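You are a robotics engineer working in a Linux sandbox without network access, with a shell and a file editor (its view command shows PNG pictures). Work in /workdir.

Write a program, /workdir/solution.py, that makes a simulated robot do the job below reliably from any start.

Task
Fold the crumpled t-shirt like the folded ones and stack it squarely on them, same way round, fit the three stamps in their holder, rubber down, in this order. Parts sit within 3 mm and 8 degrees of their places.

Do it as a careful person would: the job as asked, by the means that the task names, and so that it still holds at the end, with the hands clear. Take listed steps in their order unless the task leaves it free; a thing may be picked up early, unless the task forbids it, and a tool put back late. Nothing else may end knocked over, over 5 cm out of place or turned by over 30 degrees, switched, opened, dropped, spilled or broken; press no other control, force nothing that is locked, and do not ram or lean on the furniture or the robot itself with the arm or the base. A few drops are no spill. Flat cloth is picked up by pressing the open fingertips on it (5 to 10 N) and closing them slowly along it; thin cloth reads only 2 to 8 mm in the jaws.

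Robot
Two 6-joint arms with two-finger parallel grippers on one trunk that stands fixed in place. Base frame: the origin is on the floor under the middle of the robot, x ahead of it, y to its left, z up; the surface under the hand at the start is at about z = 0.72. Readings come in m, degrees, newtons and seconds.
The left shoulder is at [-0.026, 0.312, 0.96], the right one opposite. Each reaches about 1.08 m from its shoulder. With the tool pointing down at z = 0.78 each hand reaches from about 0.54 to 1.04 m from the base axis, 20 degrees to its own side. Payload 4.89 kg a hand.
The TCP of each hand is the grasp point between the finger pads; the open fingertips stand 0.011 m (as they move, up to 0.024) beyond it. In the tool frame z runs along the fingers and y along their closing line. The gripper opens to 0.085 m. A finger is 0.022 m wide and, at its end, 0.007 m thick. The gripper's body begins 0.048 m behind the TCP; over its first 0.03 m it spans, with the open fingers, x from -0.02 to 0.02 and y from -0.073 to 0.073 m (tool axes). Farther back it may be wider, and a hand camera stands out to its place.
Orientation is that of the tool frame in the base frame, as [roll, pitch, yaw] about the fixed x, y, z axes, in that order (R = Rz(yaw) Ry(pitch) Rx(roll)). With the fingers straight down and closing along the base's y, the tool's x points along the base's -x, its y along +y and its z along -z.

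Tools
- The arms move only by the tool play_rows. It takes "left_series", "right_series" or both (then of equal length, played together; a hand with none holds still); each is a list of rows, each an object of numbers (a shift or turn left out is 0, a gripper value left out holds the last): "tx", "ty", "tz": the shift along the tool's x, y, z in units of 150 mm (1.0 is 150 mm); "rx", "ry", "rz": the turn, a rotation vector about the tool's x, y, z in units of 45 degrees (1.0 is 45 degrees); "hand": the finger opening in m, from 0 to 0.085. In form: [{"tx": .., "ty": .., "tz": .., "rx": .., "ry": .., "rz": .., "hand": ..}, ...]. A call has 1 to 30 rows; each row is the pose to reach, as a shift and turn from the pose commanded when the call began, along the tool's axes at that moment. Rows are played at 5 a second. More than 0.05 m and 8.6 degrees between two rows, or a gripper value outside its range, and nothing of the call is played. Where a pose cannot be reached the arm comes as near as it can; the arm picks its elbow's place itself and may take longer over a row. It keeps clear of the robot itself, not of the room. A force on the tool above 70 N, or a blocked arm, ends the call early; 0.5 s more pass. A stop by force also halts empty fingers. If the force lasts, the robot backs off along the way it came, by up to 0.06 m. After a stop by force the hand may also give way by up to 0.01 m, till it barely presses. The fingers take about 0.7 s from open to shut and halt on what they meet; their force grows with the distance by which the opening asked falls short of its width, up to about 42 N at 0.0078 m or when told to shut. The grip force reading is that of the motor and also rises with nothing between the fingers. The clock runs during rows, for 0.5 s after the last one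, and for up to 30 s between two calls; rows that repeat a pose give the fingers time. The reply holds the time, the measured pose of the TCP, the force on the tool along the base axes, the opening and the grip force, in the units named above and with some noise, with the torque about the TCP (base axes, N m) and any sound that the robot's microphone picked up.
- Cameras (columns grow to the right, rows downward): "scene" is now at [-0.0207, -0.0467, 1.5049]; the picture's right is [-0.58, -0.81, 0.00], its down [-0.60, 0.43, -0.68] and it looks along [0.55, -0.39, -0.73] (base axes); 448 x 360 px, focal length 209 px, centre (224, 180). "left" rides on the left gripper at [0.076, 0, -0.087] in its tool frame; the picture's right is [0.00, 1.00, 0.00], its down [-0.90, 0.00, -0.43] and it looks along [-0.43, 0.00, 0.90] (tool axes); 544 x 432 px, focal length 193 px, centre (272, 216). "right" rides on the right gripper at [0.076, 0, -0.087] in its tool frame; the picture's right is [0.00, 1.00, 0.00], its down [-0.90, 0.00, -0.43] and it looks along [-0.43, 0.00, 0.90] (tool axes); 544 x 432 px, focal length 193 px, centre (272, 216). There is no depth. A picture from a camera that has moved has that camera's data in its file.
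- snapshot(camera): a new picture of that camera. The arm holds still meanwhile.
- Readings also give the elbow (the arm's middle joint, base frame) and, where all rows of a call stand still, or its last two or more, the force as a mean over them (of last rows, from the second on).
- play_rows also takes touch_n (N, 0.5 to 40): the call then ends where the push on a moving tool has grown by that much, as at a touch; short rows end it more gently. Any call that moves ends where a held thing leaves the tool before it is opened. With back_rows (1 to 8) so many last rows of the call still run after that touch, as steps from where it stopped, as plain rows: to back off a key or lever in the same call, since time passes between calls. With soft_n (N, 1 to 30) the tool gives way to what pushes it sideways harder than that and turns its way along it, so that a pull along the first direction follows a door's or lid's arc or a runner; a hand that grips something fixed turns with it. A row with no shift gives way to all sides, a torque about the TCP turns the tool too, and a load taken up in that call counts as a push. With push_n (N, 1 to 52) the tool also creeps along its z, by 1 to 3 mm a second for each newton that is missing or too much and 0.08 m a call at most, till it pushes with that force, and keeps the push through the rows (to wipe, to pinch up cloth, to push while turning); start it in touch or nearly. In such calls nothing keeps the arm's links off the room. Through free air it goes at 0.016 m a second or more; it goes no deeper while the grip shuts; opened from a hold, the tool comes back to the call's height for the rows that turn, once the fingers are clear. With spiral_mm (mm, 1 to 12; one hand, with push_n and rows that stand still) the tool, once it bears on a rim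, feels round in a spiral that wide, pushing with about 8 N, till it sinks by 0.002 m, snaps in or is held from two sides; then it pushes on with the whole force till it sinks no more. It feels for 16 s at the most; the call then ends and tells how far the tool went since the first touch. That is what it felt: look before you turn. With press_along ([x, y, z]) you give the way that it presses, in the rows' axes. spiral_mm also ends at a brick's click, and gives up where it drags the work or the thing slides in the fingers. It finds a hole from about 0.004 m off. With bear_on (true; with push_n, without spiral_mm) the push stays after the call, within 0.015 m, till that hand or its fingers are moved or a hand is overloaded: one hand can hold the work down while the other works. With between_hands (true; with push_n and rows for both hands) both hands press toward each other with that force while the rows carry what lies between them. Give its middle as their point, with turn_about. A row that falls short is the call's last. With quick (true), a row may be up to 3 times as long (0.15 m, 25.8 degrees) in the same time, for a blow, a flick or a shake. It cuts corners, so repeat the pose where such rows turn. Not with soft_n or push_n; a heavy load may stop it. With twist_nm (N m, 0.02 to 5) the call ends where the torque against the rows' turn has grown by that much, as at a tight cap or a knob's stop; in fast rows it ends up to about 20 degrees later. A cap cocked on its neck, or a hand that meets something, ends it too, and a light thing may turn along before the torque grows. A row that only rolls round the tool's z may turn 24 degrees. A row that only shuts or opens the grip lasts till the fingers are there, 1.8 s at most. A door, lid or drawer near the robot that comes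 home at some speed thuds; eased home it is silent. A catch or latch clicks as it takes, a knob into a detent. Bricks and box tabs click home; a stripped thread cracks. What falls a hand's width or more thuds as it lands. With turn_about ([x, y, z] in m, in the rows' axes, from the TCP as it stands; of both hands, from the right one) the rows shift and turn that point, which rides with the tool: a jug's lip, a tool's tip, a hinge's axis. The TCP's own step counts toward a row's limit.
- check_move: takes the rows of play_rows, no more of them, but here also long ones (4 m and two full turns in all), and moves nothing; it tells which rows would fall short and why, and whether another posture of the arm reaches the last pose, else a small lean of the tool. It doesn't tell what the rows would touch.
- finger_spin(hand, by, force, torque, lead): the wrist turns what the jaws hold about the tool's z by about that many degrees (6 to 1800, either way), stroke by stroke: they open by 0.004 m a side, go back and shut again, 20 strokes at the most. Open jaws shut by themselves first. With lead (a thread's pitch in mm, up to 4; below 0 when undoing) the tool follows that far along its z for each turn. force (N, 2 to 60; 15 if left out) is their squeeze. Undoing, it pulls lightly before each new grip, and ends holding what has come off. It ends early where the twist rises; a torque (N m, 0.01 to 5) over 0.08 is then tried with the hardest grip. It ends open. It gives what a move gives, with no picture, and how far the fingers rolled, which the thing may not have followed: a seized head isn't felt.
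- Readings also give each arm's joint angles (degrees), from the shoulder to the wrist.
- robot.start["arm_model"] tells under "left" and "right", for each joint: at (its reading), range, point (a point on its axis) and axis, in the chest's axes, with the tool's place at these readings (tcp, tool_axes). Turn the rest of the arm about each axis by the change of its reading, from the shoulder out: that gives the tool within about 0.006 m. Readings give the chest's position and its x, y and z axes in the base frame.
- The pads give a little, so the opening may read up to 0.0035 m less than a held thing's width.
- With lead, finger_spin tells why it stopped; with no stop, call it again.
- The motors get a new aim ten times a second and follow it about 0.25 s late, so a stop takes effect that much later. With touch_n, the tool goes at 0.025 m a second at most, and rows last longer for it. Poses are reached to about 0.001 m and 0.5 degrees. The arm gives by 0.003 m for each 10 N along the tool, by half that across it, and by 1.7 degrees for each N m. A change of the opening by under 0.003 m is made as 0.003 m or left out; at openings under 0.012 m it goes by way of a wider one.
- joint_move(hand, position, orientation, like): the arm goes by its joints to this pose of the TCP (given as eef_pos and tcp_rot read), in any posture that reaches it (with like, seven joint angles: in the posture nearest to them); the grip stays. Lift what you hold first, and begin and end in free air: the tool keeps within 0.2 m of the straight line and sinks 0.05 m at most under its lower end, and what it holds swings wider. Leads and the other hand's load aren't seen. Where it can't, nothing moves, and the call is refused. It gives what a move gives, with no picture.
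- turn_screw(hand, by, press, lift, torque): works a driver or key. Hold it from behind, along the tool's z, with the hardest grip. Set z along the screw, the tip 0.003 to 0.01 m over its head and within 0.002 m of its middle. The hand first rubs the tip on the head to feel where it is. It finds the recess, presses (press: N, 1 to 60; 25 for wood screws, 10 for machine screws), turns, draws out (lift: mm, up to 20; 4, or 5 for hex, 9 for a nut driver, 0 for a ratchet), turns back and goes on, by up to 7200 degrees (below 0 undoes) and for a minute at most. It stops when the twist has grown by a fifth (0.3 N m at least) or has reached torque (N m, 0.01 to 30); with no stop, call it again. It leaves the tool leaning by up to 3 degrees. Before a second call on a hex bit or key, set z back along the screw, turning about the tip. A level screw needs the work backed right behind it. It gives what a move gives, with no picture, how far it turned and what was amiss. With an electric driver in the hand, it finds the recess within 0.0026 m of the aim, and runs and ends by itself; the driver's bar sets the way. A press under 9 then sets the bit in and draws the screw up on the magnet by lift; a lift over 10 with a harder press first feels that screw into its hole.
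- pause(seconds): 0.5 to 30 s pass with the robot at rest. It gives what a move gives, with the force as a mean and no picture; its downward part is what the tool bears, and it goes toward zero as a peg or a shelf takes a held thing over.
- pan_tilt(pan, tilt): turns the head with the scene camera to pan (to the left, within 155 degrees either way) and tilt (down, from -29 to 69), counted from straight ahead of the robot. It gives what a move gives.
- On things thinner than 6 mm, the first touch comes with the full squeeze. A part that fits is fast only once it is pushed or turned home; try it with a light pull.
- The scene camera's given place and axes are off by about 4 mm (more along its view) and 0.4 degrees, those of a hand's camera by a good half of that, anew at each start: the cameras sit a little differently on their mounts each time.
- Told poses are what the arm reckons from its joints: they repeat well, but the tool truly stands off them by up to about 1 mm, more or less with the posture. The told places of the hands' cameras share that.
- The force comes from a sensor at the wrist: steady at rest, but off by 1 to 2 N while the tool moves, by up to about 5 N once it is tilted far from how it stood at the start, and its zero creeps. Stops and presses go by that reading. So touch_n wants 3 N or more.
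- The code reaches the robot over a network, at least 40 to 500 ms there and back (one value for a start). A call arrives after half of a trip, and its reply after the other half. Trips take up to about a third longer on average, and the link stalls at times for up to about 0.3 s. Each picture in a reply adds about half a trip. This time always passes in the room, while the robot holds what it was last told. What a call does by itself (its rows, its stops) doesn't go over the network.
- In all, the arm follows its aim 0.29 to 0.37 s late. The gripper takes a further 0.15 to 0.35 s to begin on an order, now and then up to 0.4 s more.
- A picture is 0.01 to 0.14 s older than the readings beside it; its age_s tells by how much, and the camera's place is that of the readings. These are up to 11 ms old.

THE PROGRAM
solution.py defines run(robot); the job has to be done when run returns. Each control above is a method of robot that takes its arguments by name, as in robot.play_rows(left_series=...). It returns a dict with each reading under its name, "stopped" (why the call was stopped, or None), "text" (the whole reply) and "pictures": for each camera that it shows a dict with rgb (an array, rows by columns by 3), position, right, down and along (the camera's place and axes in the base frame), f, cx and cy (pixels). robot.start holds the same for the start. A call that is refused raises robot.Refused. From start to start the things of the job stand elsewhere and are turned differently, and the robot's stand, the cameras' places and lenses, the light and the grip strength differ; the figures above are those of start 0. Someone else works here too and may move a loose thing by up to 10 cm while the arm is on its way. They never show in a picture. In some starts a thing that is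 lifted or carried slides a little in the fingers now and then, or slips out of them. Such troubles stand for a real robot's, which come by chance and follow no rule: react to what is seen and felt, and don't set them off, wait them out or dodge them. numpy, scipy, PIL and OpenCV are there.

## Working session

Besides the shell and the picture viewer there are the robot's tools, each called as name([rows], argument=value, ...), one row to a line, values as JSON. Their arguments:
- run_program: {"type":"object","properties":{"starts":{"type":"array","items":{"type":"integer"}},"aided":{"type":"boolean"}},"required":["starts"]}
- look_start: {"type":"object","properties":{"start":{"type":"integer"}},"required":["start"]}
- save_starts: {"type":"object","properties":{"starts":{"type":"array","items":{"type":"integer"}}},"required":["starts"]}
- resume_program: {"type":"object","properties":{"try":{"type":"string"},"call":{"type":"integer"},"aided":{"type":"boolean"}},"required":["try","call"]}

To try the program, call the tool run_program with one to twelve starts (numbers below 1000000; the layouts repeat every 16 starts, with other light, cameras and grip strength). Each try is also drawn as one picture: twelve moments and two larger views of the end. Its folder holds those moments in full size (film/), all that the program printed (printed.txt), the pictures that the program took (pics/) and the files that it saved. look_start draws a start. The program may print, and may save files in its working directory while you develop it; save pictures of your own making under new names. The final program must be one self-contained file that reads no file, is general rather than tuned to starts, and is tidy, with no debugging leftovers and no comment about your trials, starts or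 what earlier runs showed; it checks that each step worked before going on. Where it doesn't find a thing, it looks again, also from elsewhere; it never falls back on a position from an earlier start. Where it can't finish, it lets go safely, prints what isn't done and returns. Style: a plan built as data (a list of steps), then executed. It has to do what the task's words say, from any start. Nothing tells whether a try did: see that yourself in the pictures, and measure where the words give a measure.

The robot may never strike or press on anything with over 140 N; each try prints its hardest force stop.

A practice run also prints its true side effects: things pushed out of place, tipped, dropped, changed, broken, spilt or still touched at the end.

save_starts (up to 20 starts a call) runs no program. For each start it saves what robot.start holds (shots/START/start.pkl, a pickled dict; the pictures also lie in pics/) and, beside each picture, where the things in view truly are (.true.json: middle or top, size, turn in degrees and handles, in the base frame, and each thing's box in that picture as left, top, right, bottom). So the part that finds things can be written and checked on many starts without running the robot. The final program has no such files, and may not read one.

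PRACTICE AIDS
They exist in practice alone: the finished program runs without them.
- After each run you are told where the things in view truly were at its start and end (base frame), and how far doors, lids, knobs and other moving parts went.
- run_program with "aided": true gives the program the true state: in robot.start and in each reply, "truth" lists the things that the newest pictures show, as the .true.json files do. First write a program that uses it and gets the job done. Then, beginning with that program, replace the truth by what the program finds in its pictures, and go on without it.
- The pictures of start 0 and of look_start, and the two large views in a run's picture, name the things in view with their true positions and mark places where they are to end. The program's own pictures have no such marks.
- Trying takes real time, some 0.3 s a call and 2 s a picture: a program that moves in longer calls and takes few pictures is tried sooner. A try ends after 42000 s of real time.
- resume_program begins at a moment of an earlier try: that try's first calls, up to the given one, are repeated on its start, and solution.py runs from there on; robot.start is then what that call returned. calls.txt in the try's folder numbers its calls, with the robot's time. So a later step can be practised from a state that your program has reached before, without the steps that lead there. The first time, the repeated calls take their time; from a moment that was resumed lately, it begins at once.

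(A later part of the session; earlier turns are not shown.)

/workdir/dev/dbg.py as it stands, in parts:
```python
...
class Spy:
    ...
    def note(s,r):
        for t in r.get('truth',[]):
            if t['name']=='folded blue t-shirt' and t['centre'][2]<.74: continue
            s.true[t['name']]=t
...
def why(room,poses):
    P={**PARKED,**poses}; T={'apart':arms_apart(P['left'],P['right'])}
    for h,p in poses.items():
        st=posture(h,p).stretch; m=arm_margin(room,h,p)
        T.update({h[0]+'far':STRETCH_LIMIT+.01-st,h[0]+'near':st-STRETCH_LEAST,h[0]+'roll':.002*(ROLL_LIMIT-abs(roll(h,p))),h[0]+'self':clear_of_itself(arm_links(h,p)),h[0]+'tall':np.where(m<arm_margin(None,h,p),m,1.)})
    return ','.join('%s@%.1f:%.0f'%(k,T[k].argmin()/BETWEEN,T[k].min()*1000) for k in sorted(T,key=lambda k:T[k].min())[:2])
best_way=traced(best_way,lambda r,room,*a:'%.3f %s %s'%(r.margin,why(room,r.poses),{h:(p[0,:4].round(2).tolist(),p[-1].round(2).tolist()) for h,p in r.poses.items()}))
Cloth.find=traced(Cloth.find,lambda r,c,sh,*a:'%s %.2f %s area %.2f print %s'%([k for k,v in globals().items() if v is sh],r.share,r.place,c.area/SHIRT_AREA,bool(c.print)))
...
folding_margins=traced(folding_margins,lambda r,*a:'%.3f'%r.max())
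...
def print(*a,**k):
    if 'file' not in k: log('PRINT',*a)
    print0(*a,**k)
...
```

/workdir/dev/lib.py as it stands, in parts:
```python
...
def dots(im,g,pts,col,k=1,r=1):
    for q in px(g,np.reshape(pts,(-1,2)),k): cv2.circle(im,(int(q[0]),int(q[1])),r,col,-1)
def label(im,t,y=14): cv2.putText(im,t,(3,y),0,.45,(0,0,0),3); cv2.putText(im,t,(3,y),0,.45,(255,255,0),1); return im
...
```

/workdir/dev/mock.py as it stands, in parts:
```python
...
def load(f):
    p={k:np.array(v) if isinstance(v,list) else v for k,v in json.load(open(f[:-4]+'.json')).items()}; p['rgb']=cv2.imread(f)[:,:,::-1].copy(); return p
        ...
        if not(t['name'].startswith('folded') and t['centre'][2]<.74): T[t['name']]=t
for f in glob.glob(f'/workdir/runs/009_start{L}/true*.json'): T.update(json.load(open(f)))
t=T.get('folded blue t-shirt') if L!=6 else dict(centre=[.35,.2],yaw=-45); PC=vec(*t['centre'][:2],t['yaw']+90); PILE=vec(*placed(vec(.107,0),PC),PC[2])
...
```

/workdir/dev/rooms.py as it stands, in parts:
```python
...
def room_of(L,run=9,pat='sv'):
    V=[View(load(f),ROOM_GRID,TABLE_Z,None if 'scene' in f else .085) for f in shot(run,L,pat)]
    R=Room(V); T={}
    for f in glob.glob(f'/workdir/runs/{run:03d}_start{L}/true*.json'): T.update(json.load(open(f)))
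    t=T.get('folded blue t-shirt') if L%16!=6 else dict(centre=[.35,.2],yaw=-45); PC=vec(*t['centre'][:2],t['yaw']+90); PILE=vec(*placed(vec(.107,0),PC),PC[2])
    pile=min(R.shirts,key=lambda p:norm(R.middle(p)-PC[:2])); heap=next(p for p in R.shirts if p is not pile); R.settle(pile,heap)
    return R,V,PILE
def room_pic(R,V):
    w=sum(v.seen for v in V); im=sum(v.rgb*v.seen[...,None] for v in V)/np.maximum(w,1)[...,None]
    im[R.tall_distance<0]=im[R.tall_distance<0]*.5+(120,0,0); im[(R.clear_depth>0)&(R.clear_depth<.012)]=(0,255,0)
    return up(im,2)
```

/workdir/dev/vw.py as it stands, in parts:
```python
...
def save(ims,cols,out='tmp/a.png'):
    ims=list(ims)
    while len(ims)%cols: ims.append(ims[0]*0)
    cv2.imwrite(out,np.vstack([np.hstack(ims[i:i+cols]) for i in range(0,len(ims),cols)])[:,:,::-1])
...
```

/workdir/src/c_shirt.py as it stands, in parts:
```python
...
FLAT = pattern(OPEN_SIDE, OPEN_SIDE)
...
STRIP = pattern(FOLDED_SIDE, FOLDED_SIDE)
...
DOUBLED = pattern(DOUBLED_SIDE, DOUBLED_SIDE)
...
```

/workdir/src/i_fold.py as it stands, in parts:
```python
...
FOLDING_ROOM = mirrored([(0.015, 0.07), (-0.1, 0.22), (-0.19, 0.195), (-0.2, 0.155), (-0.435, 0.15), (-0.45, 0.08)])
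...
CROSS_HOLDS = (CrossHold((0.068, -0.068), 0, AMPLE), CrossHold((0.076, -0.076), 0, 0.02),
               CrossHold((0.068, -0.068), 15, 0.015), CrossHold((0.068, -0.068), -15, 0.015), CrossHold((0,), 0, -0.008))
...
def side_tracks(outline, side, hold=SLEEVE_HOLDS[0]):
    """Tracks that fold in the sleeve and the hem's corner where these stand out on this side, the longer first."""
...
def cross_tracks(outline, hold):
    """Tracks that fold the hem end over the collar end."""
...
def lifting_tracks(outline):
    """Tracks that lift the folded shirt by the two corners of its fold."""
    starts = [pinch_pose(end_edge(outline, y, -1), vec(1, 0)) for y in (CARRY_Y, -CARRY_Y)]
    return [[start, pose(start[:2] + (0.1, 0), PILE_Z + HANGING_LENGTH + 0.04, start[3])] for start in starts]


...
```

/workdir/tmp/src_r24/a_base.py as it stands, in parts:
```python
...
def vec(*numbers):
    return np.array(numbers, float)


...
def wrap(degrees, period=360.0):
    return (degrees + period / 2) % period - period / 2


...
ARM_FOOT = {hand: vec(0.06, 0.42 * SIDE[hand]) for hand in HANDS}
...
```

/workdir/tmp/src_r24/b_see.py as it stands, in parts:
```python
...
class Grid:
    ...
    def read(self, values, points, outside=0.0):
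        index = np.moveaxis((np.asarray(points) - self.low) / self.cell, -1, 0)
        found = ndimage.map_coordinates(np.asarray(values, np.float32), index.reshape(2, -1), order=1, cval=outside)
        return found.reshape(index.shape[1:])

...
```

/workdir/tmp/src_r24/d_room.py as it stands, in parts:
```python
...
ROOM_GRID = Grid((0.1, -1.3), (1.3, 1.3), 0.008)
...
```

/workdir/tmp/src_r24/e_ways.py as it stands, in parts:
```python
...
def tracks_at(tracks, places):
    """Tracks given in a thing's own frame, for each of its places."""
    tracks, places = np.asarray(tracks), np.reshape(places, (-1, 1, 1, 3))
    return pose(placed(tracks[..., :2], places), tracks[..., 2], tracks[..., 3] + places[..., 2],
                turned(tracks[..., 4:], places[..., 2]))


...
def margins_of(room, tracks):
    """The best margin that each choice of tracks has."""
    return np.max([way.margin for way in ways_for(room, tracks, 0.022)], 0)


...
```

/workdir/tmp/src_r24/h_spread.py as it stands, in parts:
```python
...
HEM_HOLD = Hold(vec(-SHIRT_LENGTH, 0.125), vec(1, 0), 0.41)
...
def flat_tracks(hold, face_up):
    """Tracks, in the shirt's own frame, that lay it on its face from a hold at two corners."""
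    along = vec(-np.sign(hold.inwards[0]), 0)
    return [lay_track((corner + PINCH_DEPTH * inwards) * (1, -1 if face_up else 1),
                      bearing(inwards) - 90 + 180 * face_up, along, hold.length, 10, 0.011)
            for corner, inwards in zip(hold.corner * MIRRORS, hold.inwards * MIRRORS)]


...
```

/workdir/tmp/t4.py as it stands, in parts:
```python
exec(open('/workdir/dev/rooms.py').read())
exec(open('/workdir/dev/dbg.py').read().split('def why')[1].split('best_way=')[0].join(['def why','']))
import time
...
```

View /workdir/tmp/a.png

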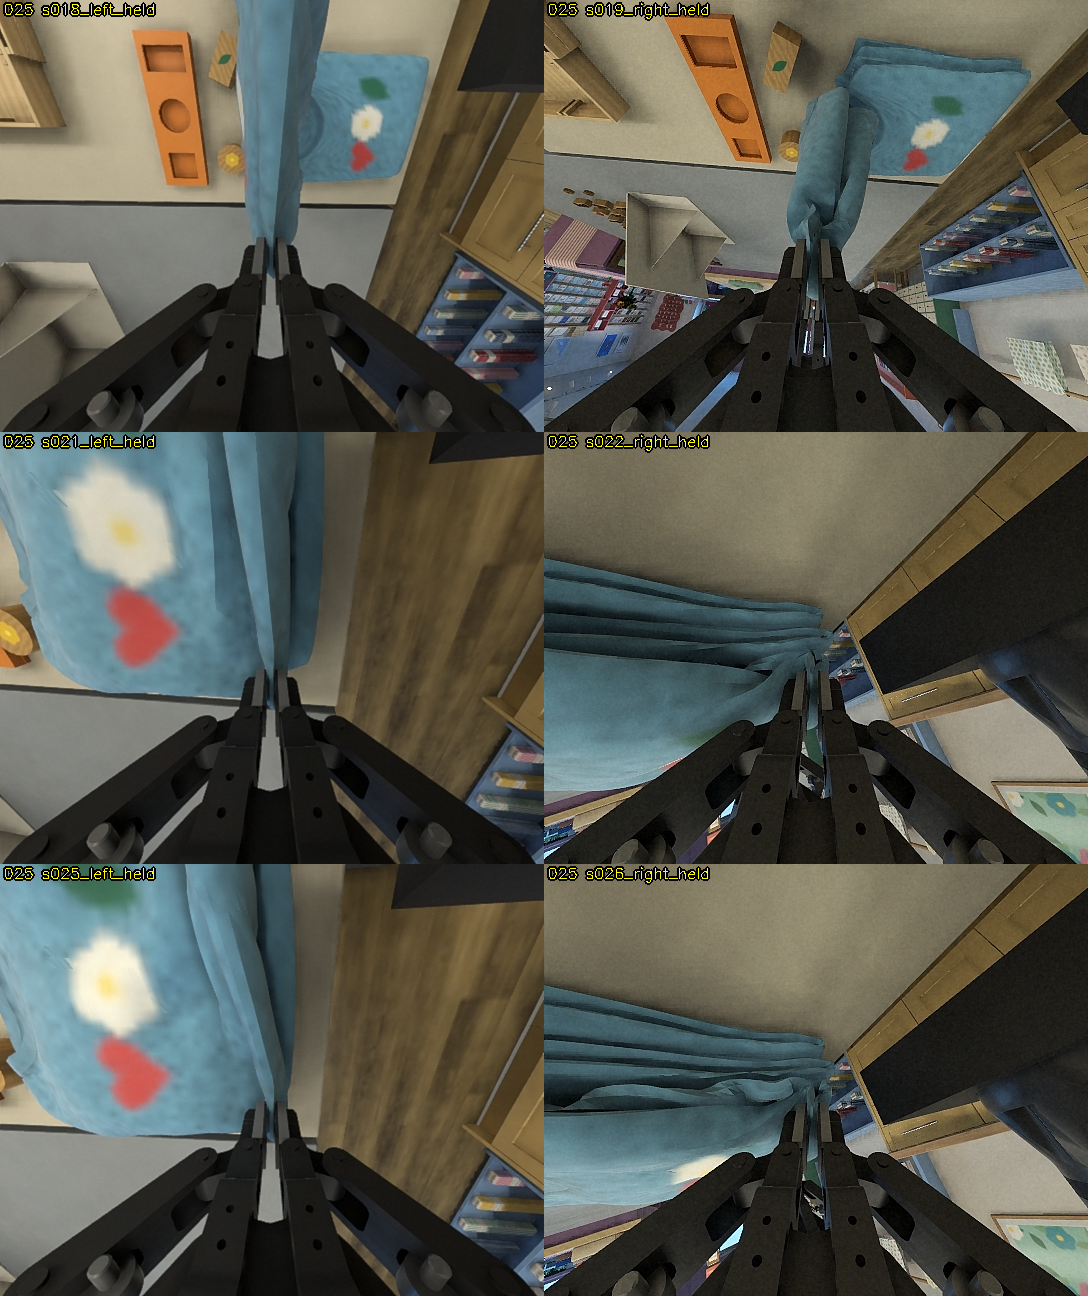

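View /workdir/tmp/b.png

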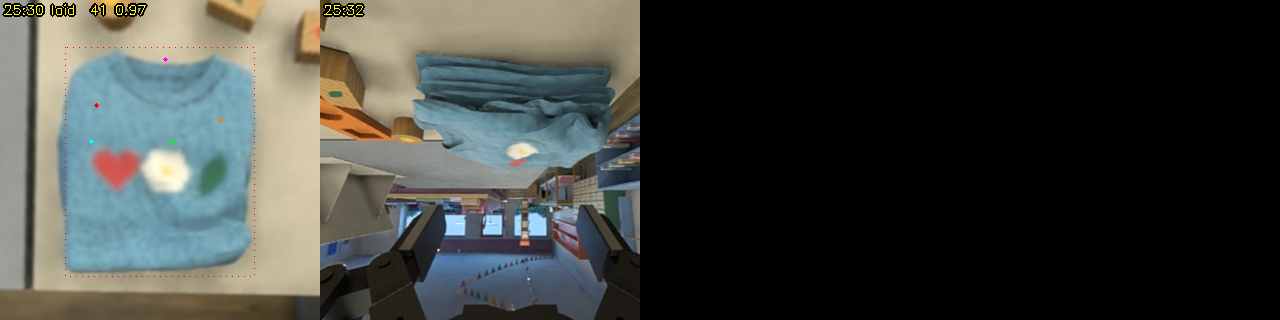

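```bash
cd /workdir; grep -n "PRINT\|STOP\|snap.*find_shirt\|best_way\|places_to_fold\|folding_margins" runs/022_start73/log.txt | cut -c1-250 | head -120
```

```text
18:  # places_to_fold folding_margins 0.008 cpu 40.1
19:  # survey places_to_fold [   0.296   -0.011 -130.   ] [-0.011 -0.022] cpu 45.5
48:  # places_to_fold folding_margins 0.000 cpu 23.4
49:  # make_room places_to_fold [   0.248    0.111 -150.   ] [-0.009 -0.015] cpu 38.4
58:  # stamp_way best_way 0.091 lnear@0.0:91,ltall@2.5:107 {'left': ([0.42, 0.52, 0.76, 26.13], [0.6, 0.91, 0.76, -0.25, 0.0, 0.0])} cpu 0.2
65:53 set_down left=8 touch=5 real 9 t 130.6 STOP 7 (left hand): touch l [0.6047, 0.9086, 0.7616] F[0.1, -0.9, 1.0] g0.0439/33.5
77:  # stamp_way best_way 0.088 ltall@1.8:93,lnear@0.0:209 {'left': ([0.55, 0.42, 0.76, 35.05], [0.51, 0.91, 0.76, 89.75, 0.0, 0.0])} cpu 0.2
80:PRINT make room to fold: the oblong stamp is not where it was seen
109:  # places_to_fold folding_margins 0.004 cpu 28.5
110:  # make_room places_to_fold [   0.296   -0.011 -130.   ] [-0.011 -0.021] cpu 36.0
119:  # stamp_way best_way 0.102 ltall@2.0:102,lnear@0.0:144 {'left': ([0.49, 0.45, 0.76, -54.94], [0.51, 0.91, 0.76, -0.29, 0.0, 0.0])} cpu 0.1
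126:100 set_down left=8 touch=5 real 8 t 244.7 STOP 7 (left hand): touch l [0.5095, 0.9082, 0.76] F[-0.8, -0.1, 0.2] g0.0299/32.4
128:  # places_to_fold folding_margins 0.004 cpu 38.3
129:  # make_room places_to_fold [   0.296   -0.011 -130.   ] [-0.011 -0.021] cpu 44.9
131:103 snap left find_shirt-look 0.21 0.838
135:  # draw_out best_way 0.081 lself@0.0:81,lfar@2.0:85 {'left': ([0.35, 0.02, 0.75, -1.51], [0.44, 0.49, 0.76, -10.0, -3.47, -19.7])} cpu 1.1
144:112 snap left find_shirt-look 0.41 0.776
147:  # broadside_way best_way 0.019 rtall@6.0:19,lself@5.2:30 {'left': ([0.44, 0.47, 0.75, -15.06], [0.29, 0.43, 0.75, 70.0, -32.0, 0.0]), 'right': ([0.42, 0.06, 0.75, 17.66], [0.69, 0.27, 0.75, 70.0, 26.93, -2.42])} cpu 1.4
153:118 pull_taut left=11 right=11 touch=3 real 68 t 331.2 STOP 6 (left hand): touch l [0.4514, 0.4897, 1.129] F[1.0, -2.4, 0.4] g0.0027/39.0 r [0.4204, 0.0541, 1.1301] F[1.3, 2.0, -1.4] g0.0041/29.0
158:123 snap left find_shirt-look 0.72 0.742
160:  # lay_flat best_way -0.000 rtall@0.0:-0,apart@1.0:7 {'left': ([0.32, 0.13, 0.75, -14.14], [0.46, 0.38, 0.75, -40.0, -6.43, -7.66]), 'right': ([0.56, 0.06, 0.75, -14.14], [0.64, 0.21, 0.75, -40.0, 25.57, -7.66])} cpu 1.2
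169:132 snap left find_shirt-look 0.92 0.746
171:  # spread_shirt folding_margins -0.005 cpu 2.2
174:  # by_combing best_way -0.010 rtall@1.0:-10,rself@0.0:79 {'right': ([0.4, 0.01, 0.75, 60.67], [0.53, -0.07, 0.74, 60.67, 45.08, -7.35])} cpu 0.1
176:  # lay_flat best_way 0.004 rtall@0.0:4,rfar@0.0:37 {'right': ([0.65, 0.22, 0.75, -41.94], [0.64, 0.21, 0.75, -40.0, 25.57, -7.66]), 'left': ([0.46, 0.38, 0.75, -41.94], [0.46, 0.38, 0.75, -40.0, -6.43, -7.66])} cpu 1.7
185:141 snap left find_shirt-look 0.95 0.745
187:  # spread_shirt folding_margins -0.010 cpu 2.9
190:  # by_combing best_way -0.030 rtall@1.0:-30,rself@0.0:91 {'right': ([0.41, -0.02, 0.75, 65.78], [0.55, -0.09, 0.74, 65.78, 45.68, -6.15])} cpu 0.2
192:  # lay_flat best_way -0.003 rtall@0.0:-3,rfar@0.0:58 {'right': ([0.63, 0.21, 0.75, 141.21], [0.64, 0.21, 0.75, 140.0, 25.57, -7.66]), 'left': ([0.44, 0.37, 0.75, -38.79], [0.46, 0.38, 0.75, -40.0, -6.43, -7.66])} cpu 1.6
201:150 snap left find_shirt-look 0.95 0.744
203:  # spread_shirt folding_margins -0.010 cpu 2.5
206:  # by_combing best_way -0.021 rtall@1.0:-21,rself@0.0:87 {'right': ([0.4, -0.01, 0.75, 63.35], [0.54, -0.09, 0.74, 63.35, 45.41, -6.73])} cpu 0.2
208:  # lay_flat best_way -0.016 apart@1.2:-7,lself@0.0:2 {'right': ([0.42, -0.04, 0.75, -14.27], [0.42, -0.03, 0.75, -17.03, 6.43, 7.66]), 'left': ([0.25, 0.09, 0.75, -60.21], [0.25, 0.1, 0.75, -62.97, 6.43, 39.66])} cpu 1.8
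209:  # lay_flat best_way -0.010 rtall@0.0:-10,rself@2.0:10 {'right': ([0.62, 0.18, 0.75, 137.78], [0.63, 0.22, 0.75, 110.0, 22.6, -3.42]), 'left': ([0.48, 0.31, 0.75, -42.22], [0.57, 0.41, 0.75, -70.0, -9.4, -3.42])} cpu 1.2
211:  # draw_out best_way 0.005 lnear@0.0:18,lfar@2.0:30 {'left': ([0.27, 0.21, 0.75, 25.31], [0.44, 0.38, 0.75, -10.0, -35.47, -19.7])} cpu 0.9
215:154 pinch left=8 push_=6 real 37 t 472.9 STOP 7 (left hand): the force on the tool passed its limit at 70 N (the readings are from after the stop) l [0.2701, 0.2249, 0.7462] F[0.2, -0.3, 1.1] g0.002/38.8
225:159 snap left find_shirt-look 0.39 0.757
228:  # broadside_way best_way 0.028 rtall@4.2:28,lself@5.0:30 {'left': ([0.41, 0.36, 0.75, -22.06], [0.3, 0.42, 0.75, 70.0, -20.0, -0.02]), 'right': ([0.44, -0.01, 0.75, 13.73], [0.67, 0.28, 0.75, 70.0, 26.34, -1.9])} cpu 2.7
238:165 pull_taut left=11 right=11 touch=3 real 71 t 506.6 STOP 7 (right hand): touch l [0.4115, 0.3811, 1.1325] F[-0.1, -1.9, -0.5] g0.0037/38.9 r [0.4388, -0.0208, 1.1302] F[0.6, 2.6, -2.1] g0.0031/39.3
248:170 snap left find_shirt-look 0.64 0.746
251:  # lay_flat best_way -0.016 lnear@0.0:-7,apart@3.8:5 {'right': ([0.44, 0.15, 0.75, -27.68], [0.45, 0.02, 0.75, -7.03, 5.0, 8.66]), 'left': ([0.3, 0.31, 0.75, -73.62], [0.26, 0.11, 0.75, -52.97, 5.0, 40.66])} cpu 2.1
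253:  # draw_out best_way 0.016 ltall@0.0:36,lfar@2.0:40 {'left': ([0.54, 0.1, 0.75, -150.87], [0.43, 0.39, 0.76, -10.0, -3.47, -19.7])} cpu 1.3
269:179 snap left find_shirt-look 0.43 0.758
272:  # broadside_way best_way 0.031 rself@7.0:31,rroll@3.0:38 {'right': ([0.33, -0.02, 0.75, 180.81], [0.28, 0.14, 0.76, 180.0, 0.0, 0.0]), 'left': ([0.43, 0.37, 0.75, -24.73], [0.28, 0.59, 0.76, 0.0, -7.91, -6.12])} cpu 1.4
282:185 pull_taut left=11 right=11 touch=3 real 61 t 572.8 STOP 7 (right hand): touch l [0.4344, 0.3968, 1.1332] F[-0.6, -2.0, -0.4] g0.0027/39.1 r [0.3175, -0.0492, 1.1342] F[-0.1, 1.2, -0.5] g0.0041/38.8
292:190 snap left find_shirt-look 0.53 0.749
295:  # lay_flat best_way 0.012 apart@3.0:12,lnear@0.0:16 {'left': ([0.34, 0.51, 0.75, 139.39], [0.57, 0.07, 0.75, 2.97, 3.42, -22.6]), 'right': ([0.44, 0.31, 0.75, 93.45], [0.36, 0.13, 0.75, -42.97, 3.42, 9.4])} cpu 1.3
311:199 snap left find_shirt-look 0.53 0.753
314:  # draw_out best_way 0.005 lnear@0.0:11,lself@0.5:23 {'left': ([0.37, 0.4, 0.75, 28.58], [0.44, 0.49, 0.76, -10.0, -3.47, -19.7])} cpu 1.0
330:208 snap left find_shirt-look 0.33 0.775
333:  # broadside_way best_way 0.019 rtall@6.0:19,lself@5.2:31 {'left': ([0.44, 0.46, 0.75, -11.03], [0.29, 0.43, 0.75, 70.0, -32.0, 0.0]), 'right': ([0.45, 0.06, 0.75, 8.06], [0.69, 0.27, 0.75, 70.0, 26.91, -2.4])} cpu 2.8
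349:PRINT spread the shirt out on its face: the fingers caught no cloth
356:220 snap left find_shirt-look 0.32 0.761
359:  # broadside_way best_way 0.021 lself@5.2:22,rfar@1.0:24 {'left': ([0.43, 0.47, 0.75, 1.97], [0.29, 0.44, 0.75, 70.0, -32.0, 0.0]), 'right': ([0.44, 0.09, 0.75, 13.63], [0.66, 0.29, 0.75, 70.0, 25.83, -1.46])} cpu 2.0
369:226 pull_taut left=11 right=11 touch=3 real 54 t 696.3 STOP 7 (right hand): touch l [0.4485, 0.4981, 1.1291] F[0.7, -2.6, 1.0] g0.0027/39.0 r [0.441, 0.0694, 1.1301] F[1.2, 2.4, -1.9] g0.0037/39.1
379:231 snap left find_shirt-look 0.62 0.754
383:  # draw_out best_way 0.023 rtall@0.0:26,rfar@1.0:39 {'right': ([0.55, 0.18, 0.75, 181.8], [0.53, 0.27, 0.75, -20.0, 25.16, -18.79])} cpu 1.0
399:240 snap left find_shirt-look 0.34 0.775
402:  # broadside_way best_way 0.026 rtall@6.0:26,rfar@5.0:33 {'left': ([0.53, 0.25, 0.75, -35.61], [0.32, 0.42, 0.76, 70.0, -15.0, 0.05]), 'right': ([0.37, -0.07, 0.75, -13.44], [0.69, 0.28, 0.75, 70.0, 26.63, -2.15])} cpu 1.3
412:246 pull_taut left=11 right=11 touch=3 real 107 t 769.0 STOP 7 (right hand): touch l [0.5416, 0.2805, 1.1337] F[-0.4, -1.9, -0.5] g0.0037/38.7 r [0.3573, -0.0876, 1.1309] F[1.7, 1.0, -1.4] g0.0027/38.8
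```

```bash
cd /workdir; cat dev/rooms.py; sed -n 66,84p runs/022_start73/log.txt | cut -c1-260;  sed -n 210,218p runs/022_start73/log.txt | cut -c1-300; python - <<'E'
import json,glob
for n in (21,55,60,62,63,64,66,70,80,90,103):
    for f in glob.glob(f'/workdir/runs/022_start73/true{n:03d}.json'):
        t=json.load(open(f)); print(n,{k:(v['centre'],v.get('yaw')) for k,v in t.items() if 'stamp' in k})
E
cat runs/022_start73/printed.txt
```

```text
exec(open('/workdir/dev/lib.py').read())
HEAPS={0:(.462,-.886),1:(.362,-.058),2:(.385,-.039),3:(.429,-.774),4:(.363,-.822),5:(.376,-.895),6:(.852,-.318),7:(.39,-.868),8:(.392,-.117),9:(.364,-.062),10:(.344,-.027),11:(.424,-.176),12:(.462,-.009),13:(.355,-.019),14:(.41,-.075),15:(.326,-.047)}
def room_of(L,run=9,pat='sv'):
    V=[View(load(f),ROOM_GRID,TABLE_Z,None if 'scene' in f else .085) for f in shot(run,L,pat)]
    R=Room(V); T={}
    for f in glob.glob(f'/workdir/runs/{run:03d}_start{L}/true*.json'): T.update(json.load(open(f)))
    t=T.get('folded blue t-shirt') if L%16!=6 else dict(centre=[.35,.2],yaw=-45); PC=vec(*t['centre'][:2],t['yaw']+90); PILE=vec(*placed(vec(.107,0),PC),PC[2])
    pile=min(R.shirts,key=lambda p:norm(R.middle(p)-PC[:2])); heap=next(p for p in R.shirts if p is not pile); R.settle(pile,heap)
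    return R,V,PILE
def room_pic(R,V):
    w=sum(v.seen for v in V); im=sum(v.rgb*v.seen[...,None] for v in V)/np.maximum(w,1)[...,None]
    im[R.tall_distance<0]=im[R.tall_distance<0]*.5+(120,0,0); im[(R.clear_depth>0)&(R.clear_depth<.012)]=(0,255,0)
    return up(im,2)
54 set_down left=2 push_=12 spira=7 real 72 t 147.9  l [0.6109, 0.907, 0.7615] F[-1.0, 2.1, 7.5] g0.0439/32.6
      ['the left tool went since the first touch: [0.0063, -0.0015, -0.0001]']
55 release left=5 real 8 t 150.4  l [0.6098, 0.9051, 0.8476] F[-0.2, -0.4, -0.8] g0.0581/0.2
56 look left=7 right=7 real 9 t 153.6  l [0.5482, 0.4199, 1.0009] F[-0.1, 0.0, -0.4] g0.0847/0.0 r [0.0201, -0.7697, 1.1999] F[-0.1, 0.3, -0.3] g0.0853/0.0
57 snap left find_stamp-look 0.21 0.838
58 look_closely left=7 right=7 real 8 t 156.8  l [0.5483, 0.3438, 0.867] F[0.5, -0.2, -0.2] g0.0847/0.1 r [0.0201, -0.7697, 1.2] F[0.0, 0.0, 0.1] g0.0853/0.0
59 snap left find_stamp-look_closely 0.21 0.838
60 look_closely left=12 right=12 real 9 t 160.0  l [0.5494, 0.4949, 0.8676] F[-0.1, -0.4, -0.7] g0.0847/0.0 r [0.0201, -0.7706, 1.2002] F[-0.4, -0.4, -0.3] g0.0853/0.1
61 snap left find_stamp-look_closely 0.21 0.838
  # find_stamp agreed_place [0.5503, 0.4189, 125.0461] from [[0.5504, 0.4212, 125.0056], [0.5502, 0.4166, 125.0867]] cpu 0.0
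  # stamp_way lowest_path [0.55  0.419] [0.604 0.763] [0.508 0.908] 0.742 {'square': [array([0.604, 0.908])], 'round': [array([0.523, 0.742])], 'oblong': [array([0.549, 0.419])]} cpu 0.0
  # stamp_way best_way 0.088 ltall@1.8:93,lnear@0.0:209 {'left': ([0.55, 0.42, 0.76, 35.05], [0.51, 0.91, 0.76, 89.75, 0.0, 0.0])} cpu 0.2
62 grip_stamp left=7 right=7 real 6 t 162.5  l [0.5506, 0.4188, 0.8006] F[-0.2, -0.3, 0.0] g0.07/0.1 r [0.0198, -0.7696, 1.1998] F[-0.1, 0.4, 0.4] g0.0853/0.0
63 snap left move_stamp-grip_stamp 0.21 0.838
PRINT make room to fold: the oblong stamp is not where it was seen
64 look left=6 right=6 real 6 t 164.7  l [0.6036, 0.7062, 1.0116] F[0.5, -0.7, -0.5] g0.0853/0.0 r [0.0203, -0.7701, 1.2001] F[0.0, 0.1, -0.3] g0.0853/0.1
65 snap left find_holder-look 0.21 0.838
66 look_closely left=4 right=4 real 5 t 166.4  l [0.6792, 0.7003, 0.8477] F[0.5, -0.3, -0.3] g0.0853/0.0 r [0.0196, -0.7704, 1.2002] F[-0.4, 0.2, -0.1] g0.0853/0.1
67 snap left find_holder-look_closely 0.21 0.838
  # by_tip find ['CUFF'] 0.98 [ 0.329 -0.008 -9.436] area 1.00 print False cpu 0.3
  # draw_out best_way 0.005 lnear@0.0:18,lfar@2.0:30 {'left': ([0.27, 0.21, 0.75, 25.31], [0.44, 0.38, 0.75, -10.0, -35.47, -19.7])} cpu 0.9
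151 pinch left=7 right=7 real 70 t 469.6  l [0.2656, 0.2309, 0.7966] F[0.3, -0.4, 0.2] g0.0401/0.0 r [0.0201, -0.7701, 1.2002] F[-0.2, -0.2, 0.5] g0.0303/0.0
152 pinch left=4 real 13 t 471.0  l [0.2669, 0.2307, 0.7465] F[0.9, -0.2, 0.7] g0.0401/0.0
153 snap left pinch-check_cloth_unmoved 0.95 0.744
154 pinch left=8 push_=6 real 37 t 472.9 STOP 7 (left hand): the force on the tool passed its limit at 70 N (the readings are from after the stop) l [0.2701, 0.2249, 0.7462] F[0.2, -0.3, 1.1] g0.002/38.8
      ['stops so far: 1, the hardest at 70 N']
155 carry left=15 real 86 t 476.6  l [0.3503, -0.1098, 1.3212] F[1.4, 0.5, -0.2] g0.002/38.7
      ['stops so far: 1, the hardest at 70 N']
63 {'square stamp': ([0.611, 0.907, 0.736], -90.0), 'round stamp': ([0.523, 0.738, 0.736], -113.0), 'oblong stamp': ([0.499, 0.445, 0.736], 35.0)}
103 {'square stamp': ([0.611, 0.907, 0.736], -90.0), 'round stamp': ([0.523, 0.738, 0.736], -113.0), 'oblong stamp': ([0.509, 0.908, 0.736], 90.0)}
make room to fold: the oblong stamp is not where it was seen
spread the shirt out on its face: the fingers caught no cloth
CRASH
```

```bash
cd /workdir; cat > dev/roomv.py <<'E'
exec(open('/workdir/dev/rooms.py').read())
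ims=[]
for L in map(int,sys.argv[1:]):
    R,V,P=room_of(L); im=room_pic(R,V); label(im,str(L)); 
    for f in ARM_FOOT.values(): dots(im,ROOM_GRID,f+(.05,0),(0,0,255),2,4)
    ims.append(im[60:])
save(ims,2)
E
python dev/roomv.py 9 13 10 1 8 14 11 6 0 4 && echo ok
```

```text
ok
```

View /workdir/tmp/a.png

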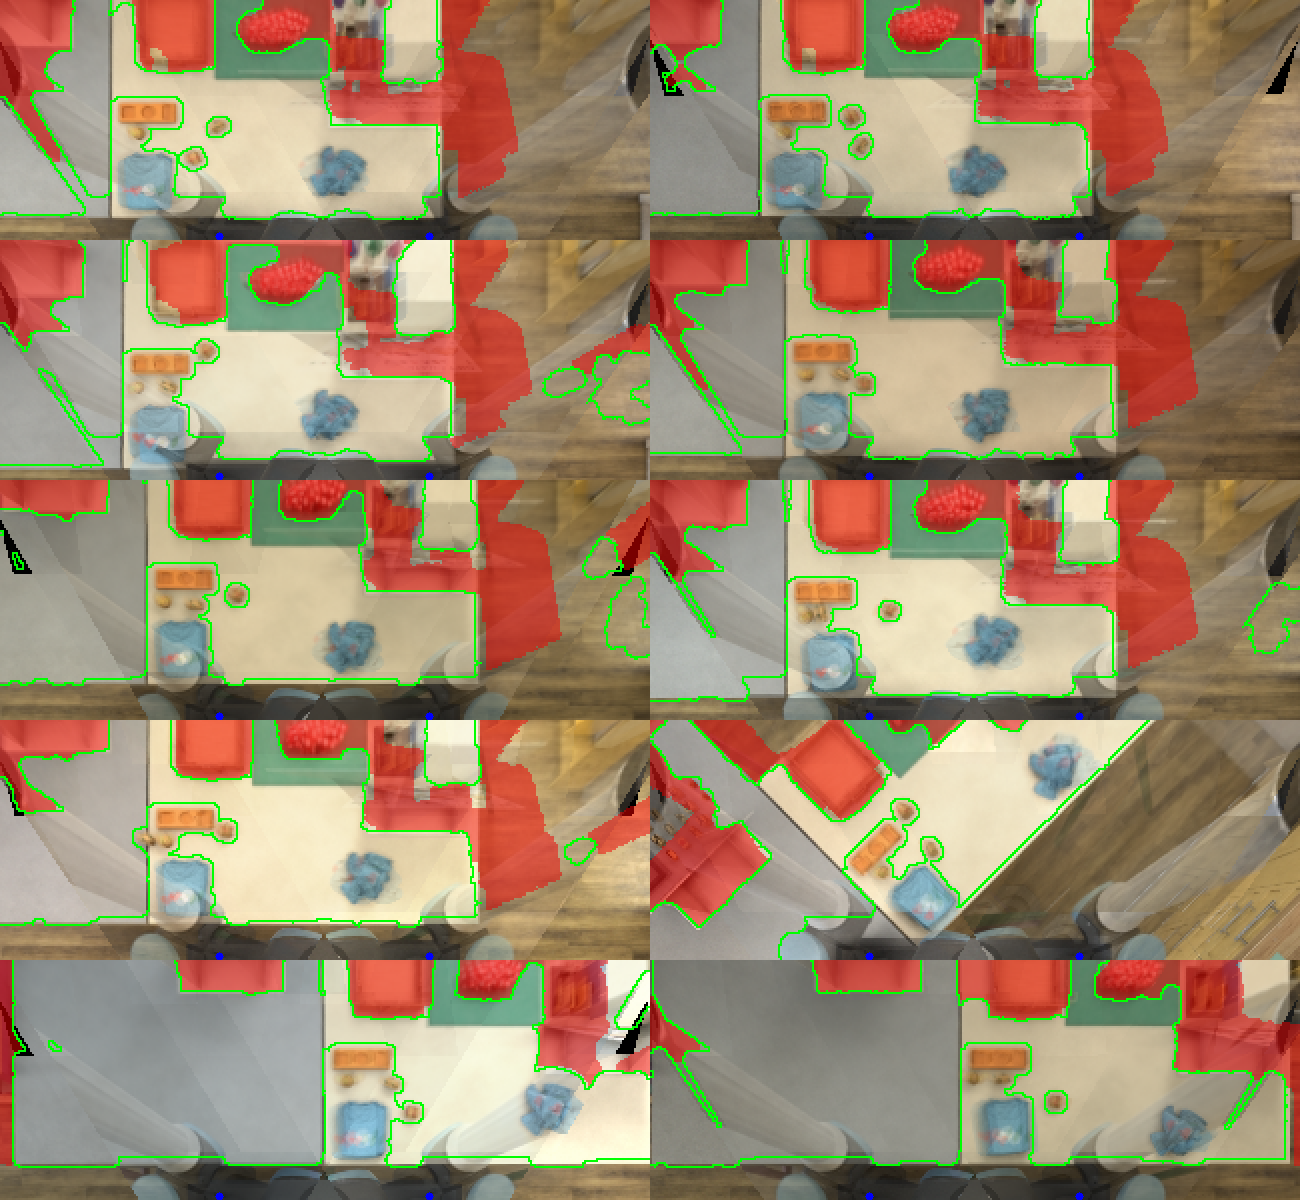

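```bash
cd /workdir; cat > dev/bind.py <<'E'
exec(open('/workdir/dev/rooms.py').read())
src=open('/workdir/dev/dbg.py').read(); exec(src[src.index('def why'):src.index('best_way=traced')])
L=int(sys.argv[1]); R,V,P=room_of(L); T={}
for f in glob.glob(f'/workdir/runs/009_start{L}/true*.json'): T.update(json.load(open(f)))
R.note(taken=[vec(*v['centre'][:2]) for k,v in T.items() if 'stamp' in k])
places,clear=R.places(FOLDING_ROOM,6000); k=abs(wrap(places[:,2]+180-P[2]))<=110; places,clear=places[k],clear[k]
lay=margins_of(R,tracks_at(flat_tracks(HEM_HOLD,True),places)); k=lay>-.015; places,clear,lay=places[k],clear[k],lay[k]; print(len(places))
fm=folding_margins(R,places,FLAT[0]); li=margins_of(R,tracks_at(lifting_tracks(DOUBLED[0]),places)); tot=np.min([fm,lay,li,clear+.012],0)
for a in np.unique(places[:,2]):
    i=np.flatnonzero(places[:,2]==a); i=i[tot[i].argmax()]; pl=places[i]; print(pl.round(3),'clear %.3f lay %.3f fold %.3f lift %.3f'%(clear[i],lay[i],fm[i],li[i]))
    if tot[i]>-.012:
        for nm,tr in [('s+',side_tracks(FLAT[0],1)[:1]),('h+',side_tracks(FLAT[0],1)[1:]),('s-',side_tracks(FLAT[0],-1)[:1]),('h-',side_tracks(FLAT[0],-1)[1:]),('x',cross_tracks(STRIP[0],CROSS_HOLDS[0])),('lay',flat_tracks(HEM_HOLD,True))]:
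            w=best_way(R,tracks_at(tr,pl)); print('     ',nm,'%.3f'%w.margin,why(R,w.poses))
E
time python dev/bind.py 9
```

```text
787
[   0.235    0.204 -180.   ] clear 0.012 lay -0.009 fold -0.008 lift 0.037
      s+ 0.036 lnear@4.0:36,lself@0.0:91
      h+ -0.006 ltall@0.0:14,lself@0.0:238
      s- 0.057 ltall@4.0:57,lnear@0.0:68
      h- 0.071 ltall@4.0:71,lself@4.0:256
      x -0.107 apart@0.0:-101,rtall@0.5:-25
      lay -0.008 rtall@4.0:-8,rself@1.0:-4
[   0.238    0.198 -170.   ] clear 0.018 lay -0.011 fold -0.008 lift 0.037
      s+ 0.027 lnear@3.2:27,lself@3.2:97
      h+ 0.064 ltall@0.0:83,lfar@0.0:257
      s- 0.030 lnear@0.0:30,ltall@4.0:57
      h- 0.119 ltall@0.0:123,lnear@0.0:277
      x -0.020 rtall@0.0:-20,rself@4.0:-5
      lay -0.003 rtall@4.0:-3,apart@1.0:-1
[   0.216    0.178 -160.   ] clear 0.001 lay 0.019 fold 0.005 lift 0.027
      s+ 0.026 lnear@4.0:26,lself@4.0:92
      h+ 0.119 ltall@0.0:137,lnear@4.0:232
      s- -0.035 apart@0.0:-20,rself@0.0:0
      h- 0.163 ltall@4.0:163,lnear@0.0:212
      x 0.014 rtall@0.0:16,lself@4.0:17
      lay 0.022 rself@1.0:22,rtall@4.0:28
[   0.248    0.111 -150.   ] clear 0.009 lay 0.021 fold 0.001 lift 0.035
      s+ 0.021 lnear@3.0:21,ltall@0.0:68
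      h+ 0.113 ltall@0.0:122,lnear@4.0:223
      s- -0.020 rself@0.0:-10,apart@0.0:-3
      h- 0.145 ltall@4.0:145,lnear@0.0:192
      x 0.008 rtall@0.0:8,lself@4.0:24
      lay 0.024 rfar@3.0:24,rtall@4.0:27
[   0.285    0.048 -140.   ] clear 0.025 lay 0.022 fold 0.001 lift 0.022
      s+ -0.002 ltall@0.0:13,lself@2.0:88
      h+ 0.093 ltall@0.0:103,lnear@4.0:212
      s- -0.015 rself@1.0:-9,apart@1.0:-1
      h- 0.133 ltall@4.0:133,lnear@0.0:169
      x 0.004 rtall@0.0:4,lself@4.0:27
      lay 0.026 rtall@4.0:26,rfar@3.0:37
[   0.312    0.053 -130.   ] clear 0.030 lay 0.023 fold -0.008 lift 0.019
      s+ -0.027 ltall@0.0:-12,lnear@3.0:19
      h+ 0.090 ltall@0.0:106,lnear@4.0:176
      s- -0.025 rself@0.0:-16,apart@1.0:-5
      h- 0.116 lnear@0.0:128,ltall@4.0:144
      x -0.027 rfar@0.0:-6,apart@0.0:28
      lay 0.034 rfar@3.0:34,apart@3.0:47
[   0.375    0.048 -120.   ] clear 0.050 lay 0.024 fold -0.008 lift -0.001
      s+ 0.013 ltall@0.0:19,lnear@4.0:31
      h+ 0.072 ltall@0.0:86,lnear@4.0:175
      s- -0.017 rself@0.0:-9,rtall@4.0:25
      h- 0.103 ltall@4.0:103,lnear@0.0:121
      x -0.070 rfar@0.0:-49,apart@0.0:25
      lay 0.020 rfar@2.0:20,apart@2.2:44
[   0.426    0.064 -110.   ] clear 0.074 lay 0.027 fold -0.008 lift 0.010
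      s+ 0.052 lnear@4.0:52,ltall@0.0:68
      h+ 0.037 ltall@0.0:48,lnear@4.0:159
      s- -0.012 rtall@4.0:-6,rself@0.0:-3
      h- 0.085 ltall@4.0:86,lnear@0.0:100
      x -0.098 apart@0.0:-96,rfar@0.0:-67
      lay 0.027 rtall@3.2:27,rfar@4.0:32
[   0.43     0.102 -100.   ] clear 0.034 lay 0.009 fold -0.008 lift 0.009
      s+ 0.021 lnear@4.0:21,lself@4.0:68
      h+ 0.054 ltall@0.0:73,lnear@4.0:98
      s- -0.020 rself@0.0:-13,rtall@4.0:-10
      h- 0.022 lnear@0.0:37,lroll@0.0:40
      x -0.102 apart@0.0:-95,rfar@0.0:-81
      lay 0.010 rfar@4.0:10,lnear@3.0:37
[  0.436  -0.045 -90.   ] clear 0.020 lay 0.018 fold -0.006 lift -0.000
      s+ 0.036 ltall@0.0:36,lself@4.0:73
      h+ 0.025 lnear@4.0:25,lself@4.0:79
      s- -0.038 lself@0.0:-18,ltall@4.0:49
      h- -0.004 rself@0.0:8,apart@0.0:58
      x -0.022 apart@0.0:-22,rtall@4.0:-5
      lay 0.019 lnear@3.0:19,rfar@3.0:28
[  0.554   0.054 -80.   ] clear 0.058 lay 0.013 fold -0.008 lift -0.002
      s+ 0.011 ltall@0.0:30,lroll@4.0:84
      h+ 0.068 lnear@4.0:72,ltall@0.0:89
      s- 0.061 lself@0.0:81,ltall@4.0:96
      h- 0.014 rfar@0.0:18,apart@0.0:25
      x -0.029 apart@0.0:-27,ltall@4.0:11
      lay 0.008 rself@4.0:17,lfar@0.0:20
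[  0.606   0.032 -70.   ] clear 0.032 lay 0.002 fold -0.008 lift 0.001
      s+ -0.009 ltall@0.0:10,lroll@4.0:55
      h+ 0.060 lnear@4.0:60,lself@4.0:98
      s- 0.072 ltall@4.0:72,lself@0.0:119
      h- 0.009 rself@0.0:20,rfar@2.0:23
      x -0.076 apart@0.0:-75,ltall@4.0:15
      lay -0.008 apart@1.0:-8,lroll@4.0:-7
[  0.344   0.377 150.   ] clear 0.040 lay -0.008 fold -0.008 lift -0.008
      s+ 0.092 lself@0.0:92,lnear@0.5:116
      h+ 0.006 ltall@0.0:19,lself@0.0:226
      s- 0.105 lnear@3.8:105,lself@4.0:133
      h- 0.022 ltall@0.0:29,lfar@0.0:206
      x -0.065 apart@4.0:-65,rtall@0.0:-44
      lay -0.002 rtall@4.0:-2,apart@0.0:10
[  0.27    0.258 170.   ] clear 0.043 lay -0.014 fold -0.013 lift 0.032
real	1m6.966s
user	1m4.457s
sys	0m0.469s
```

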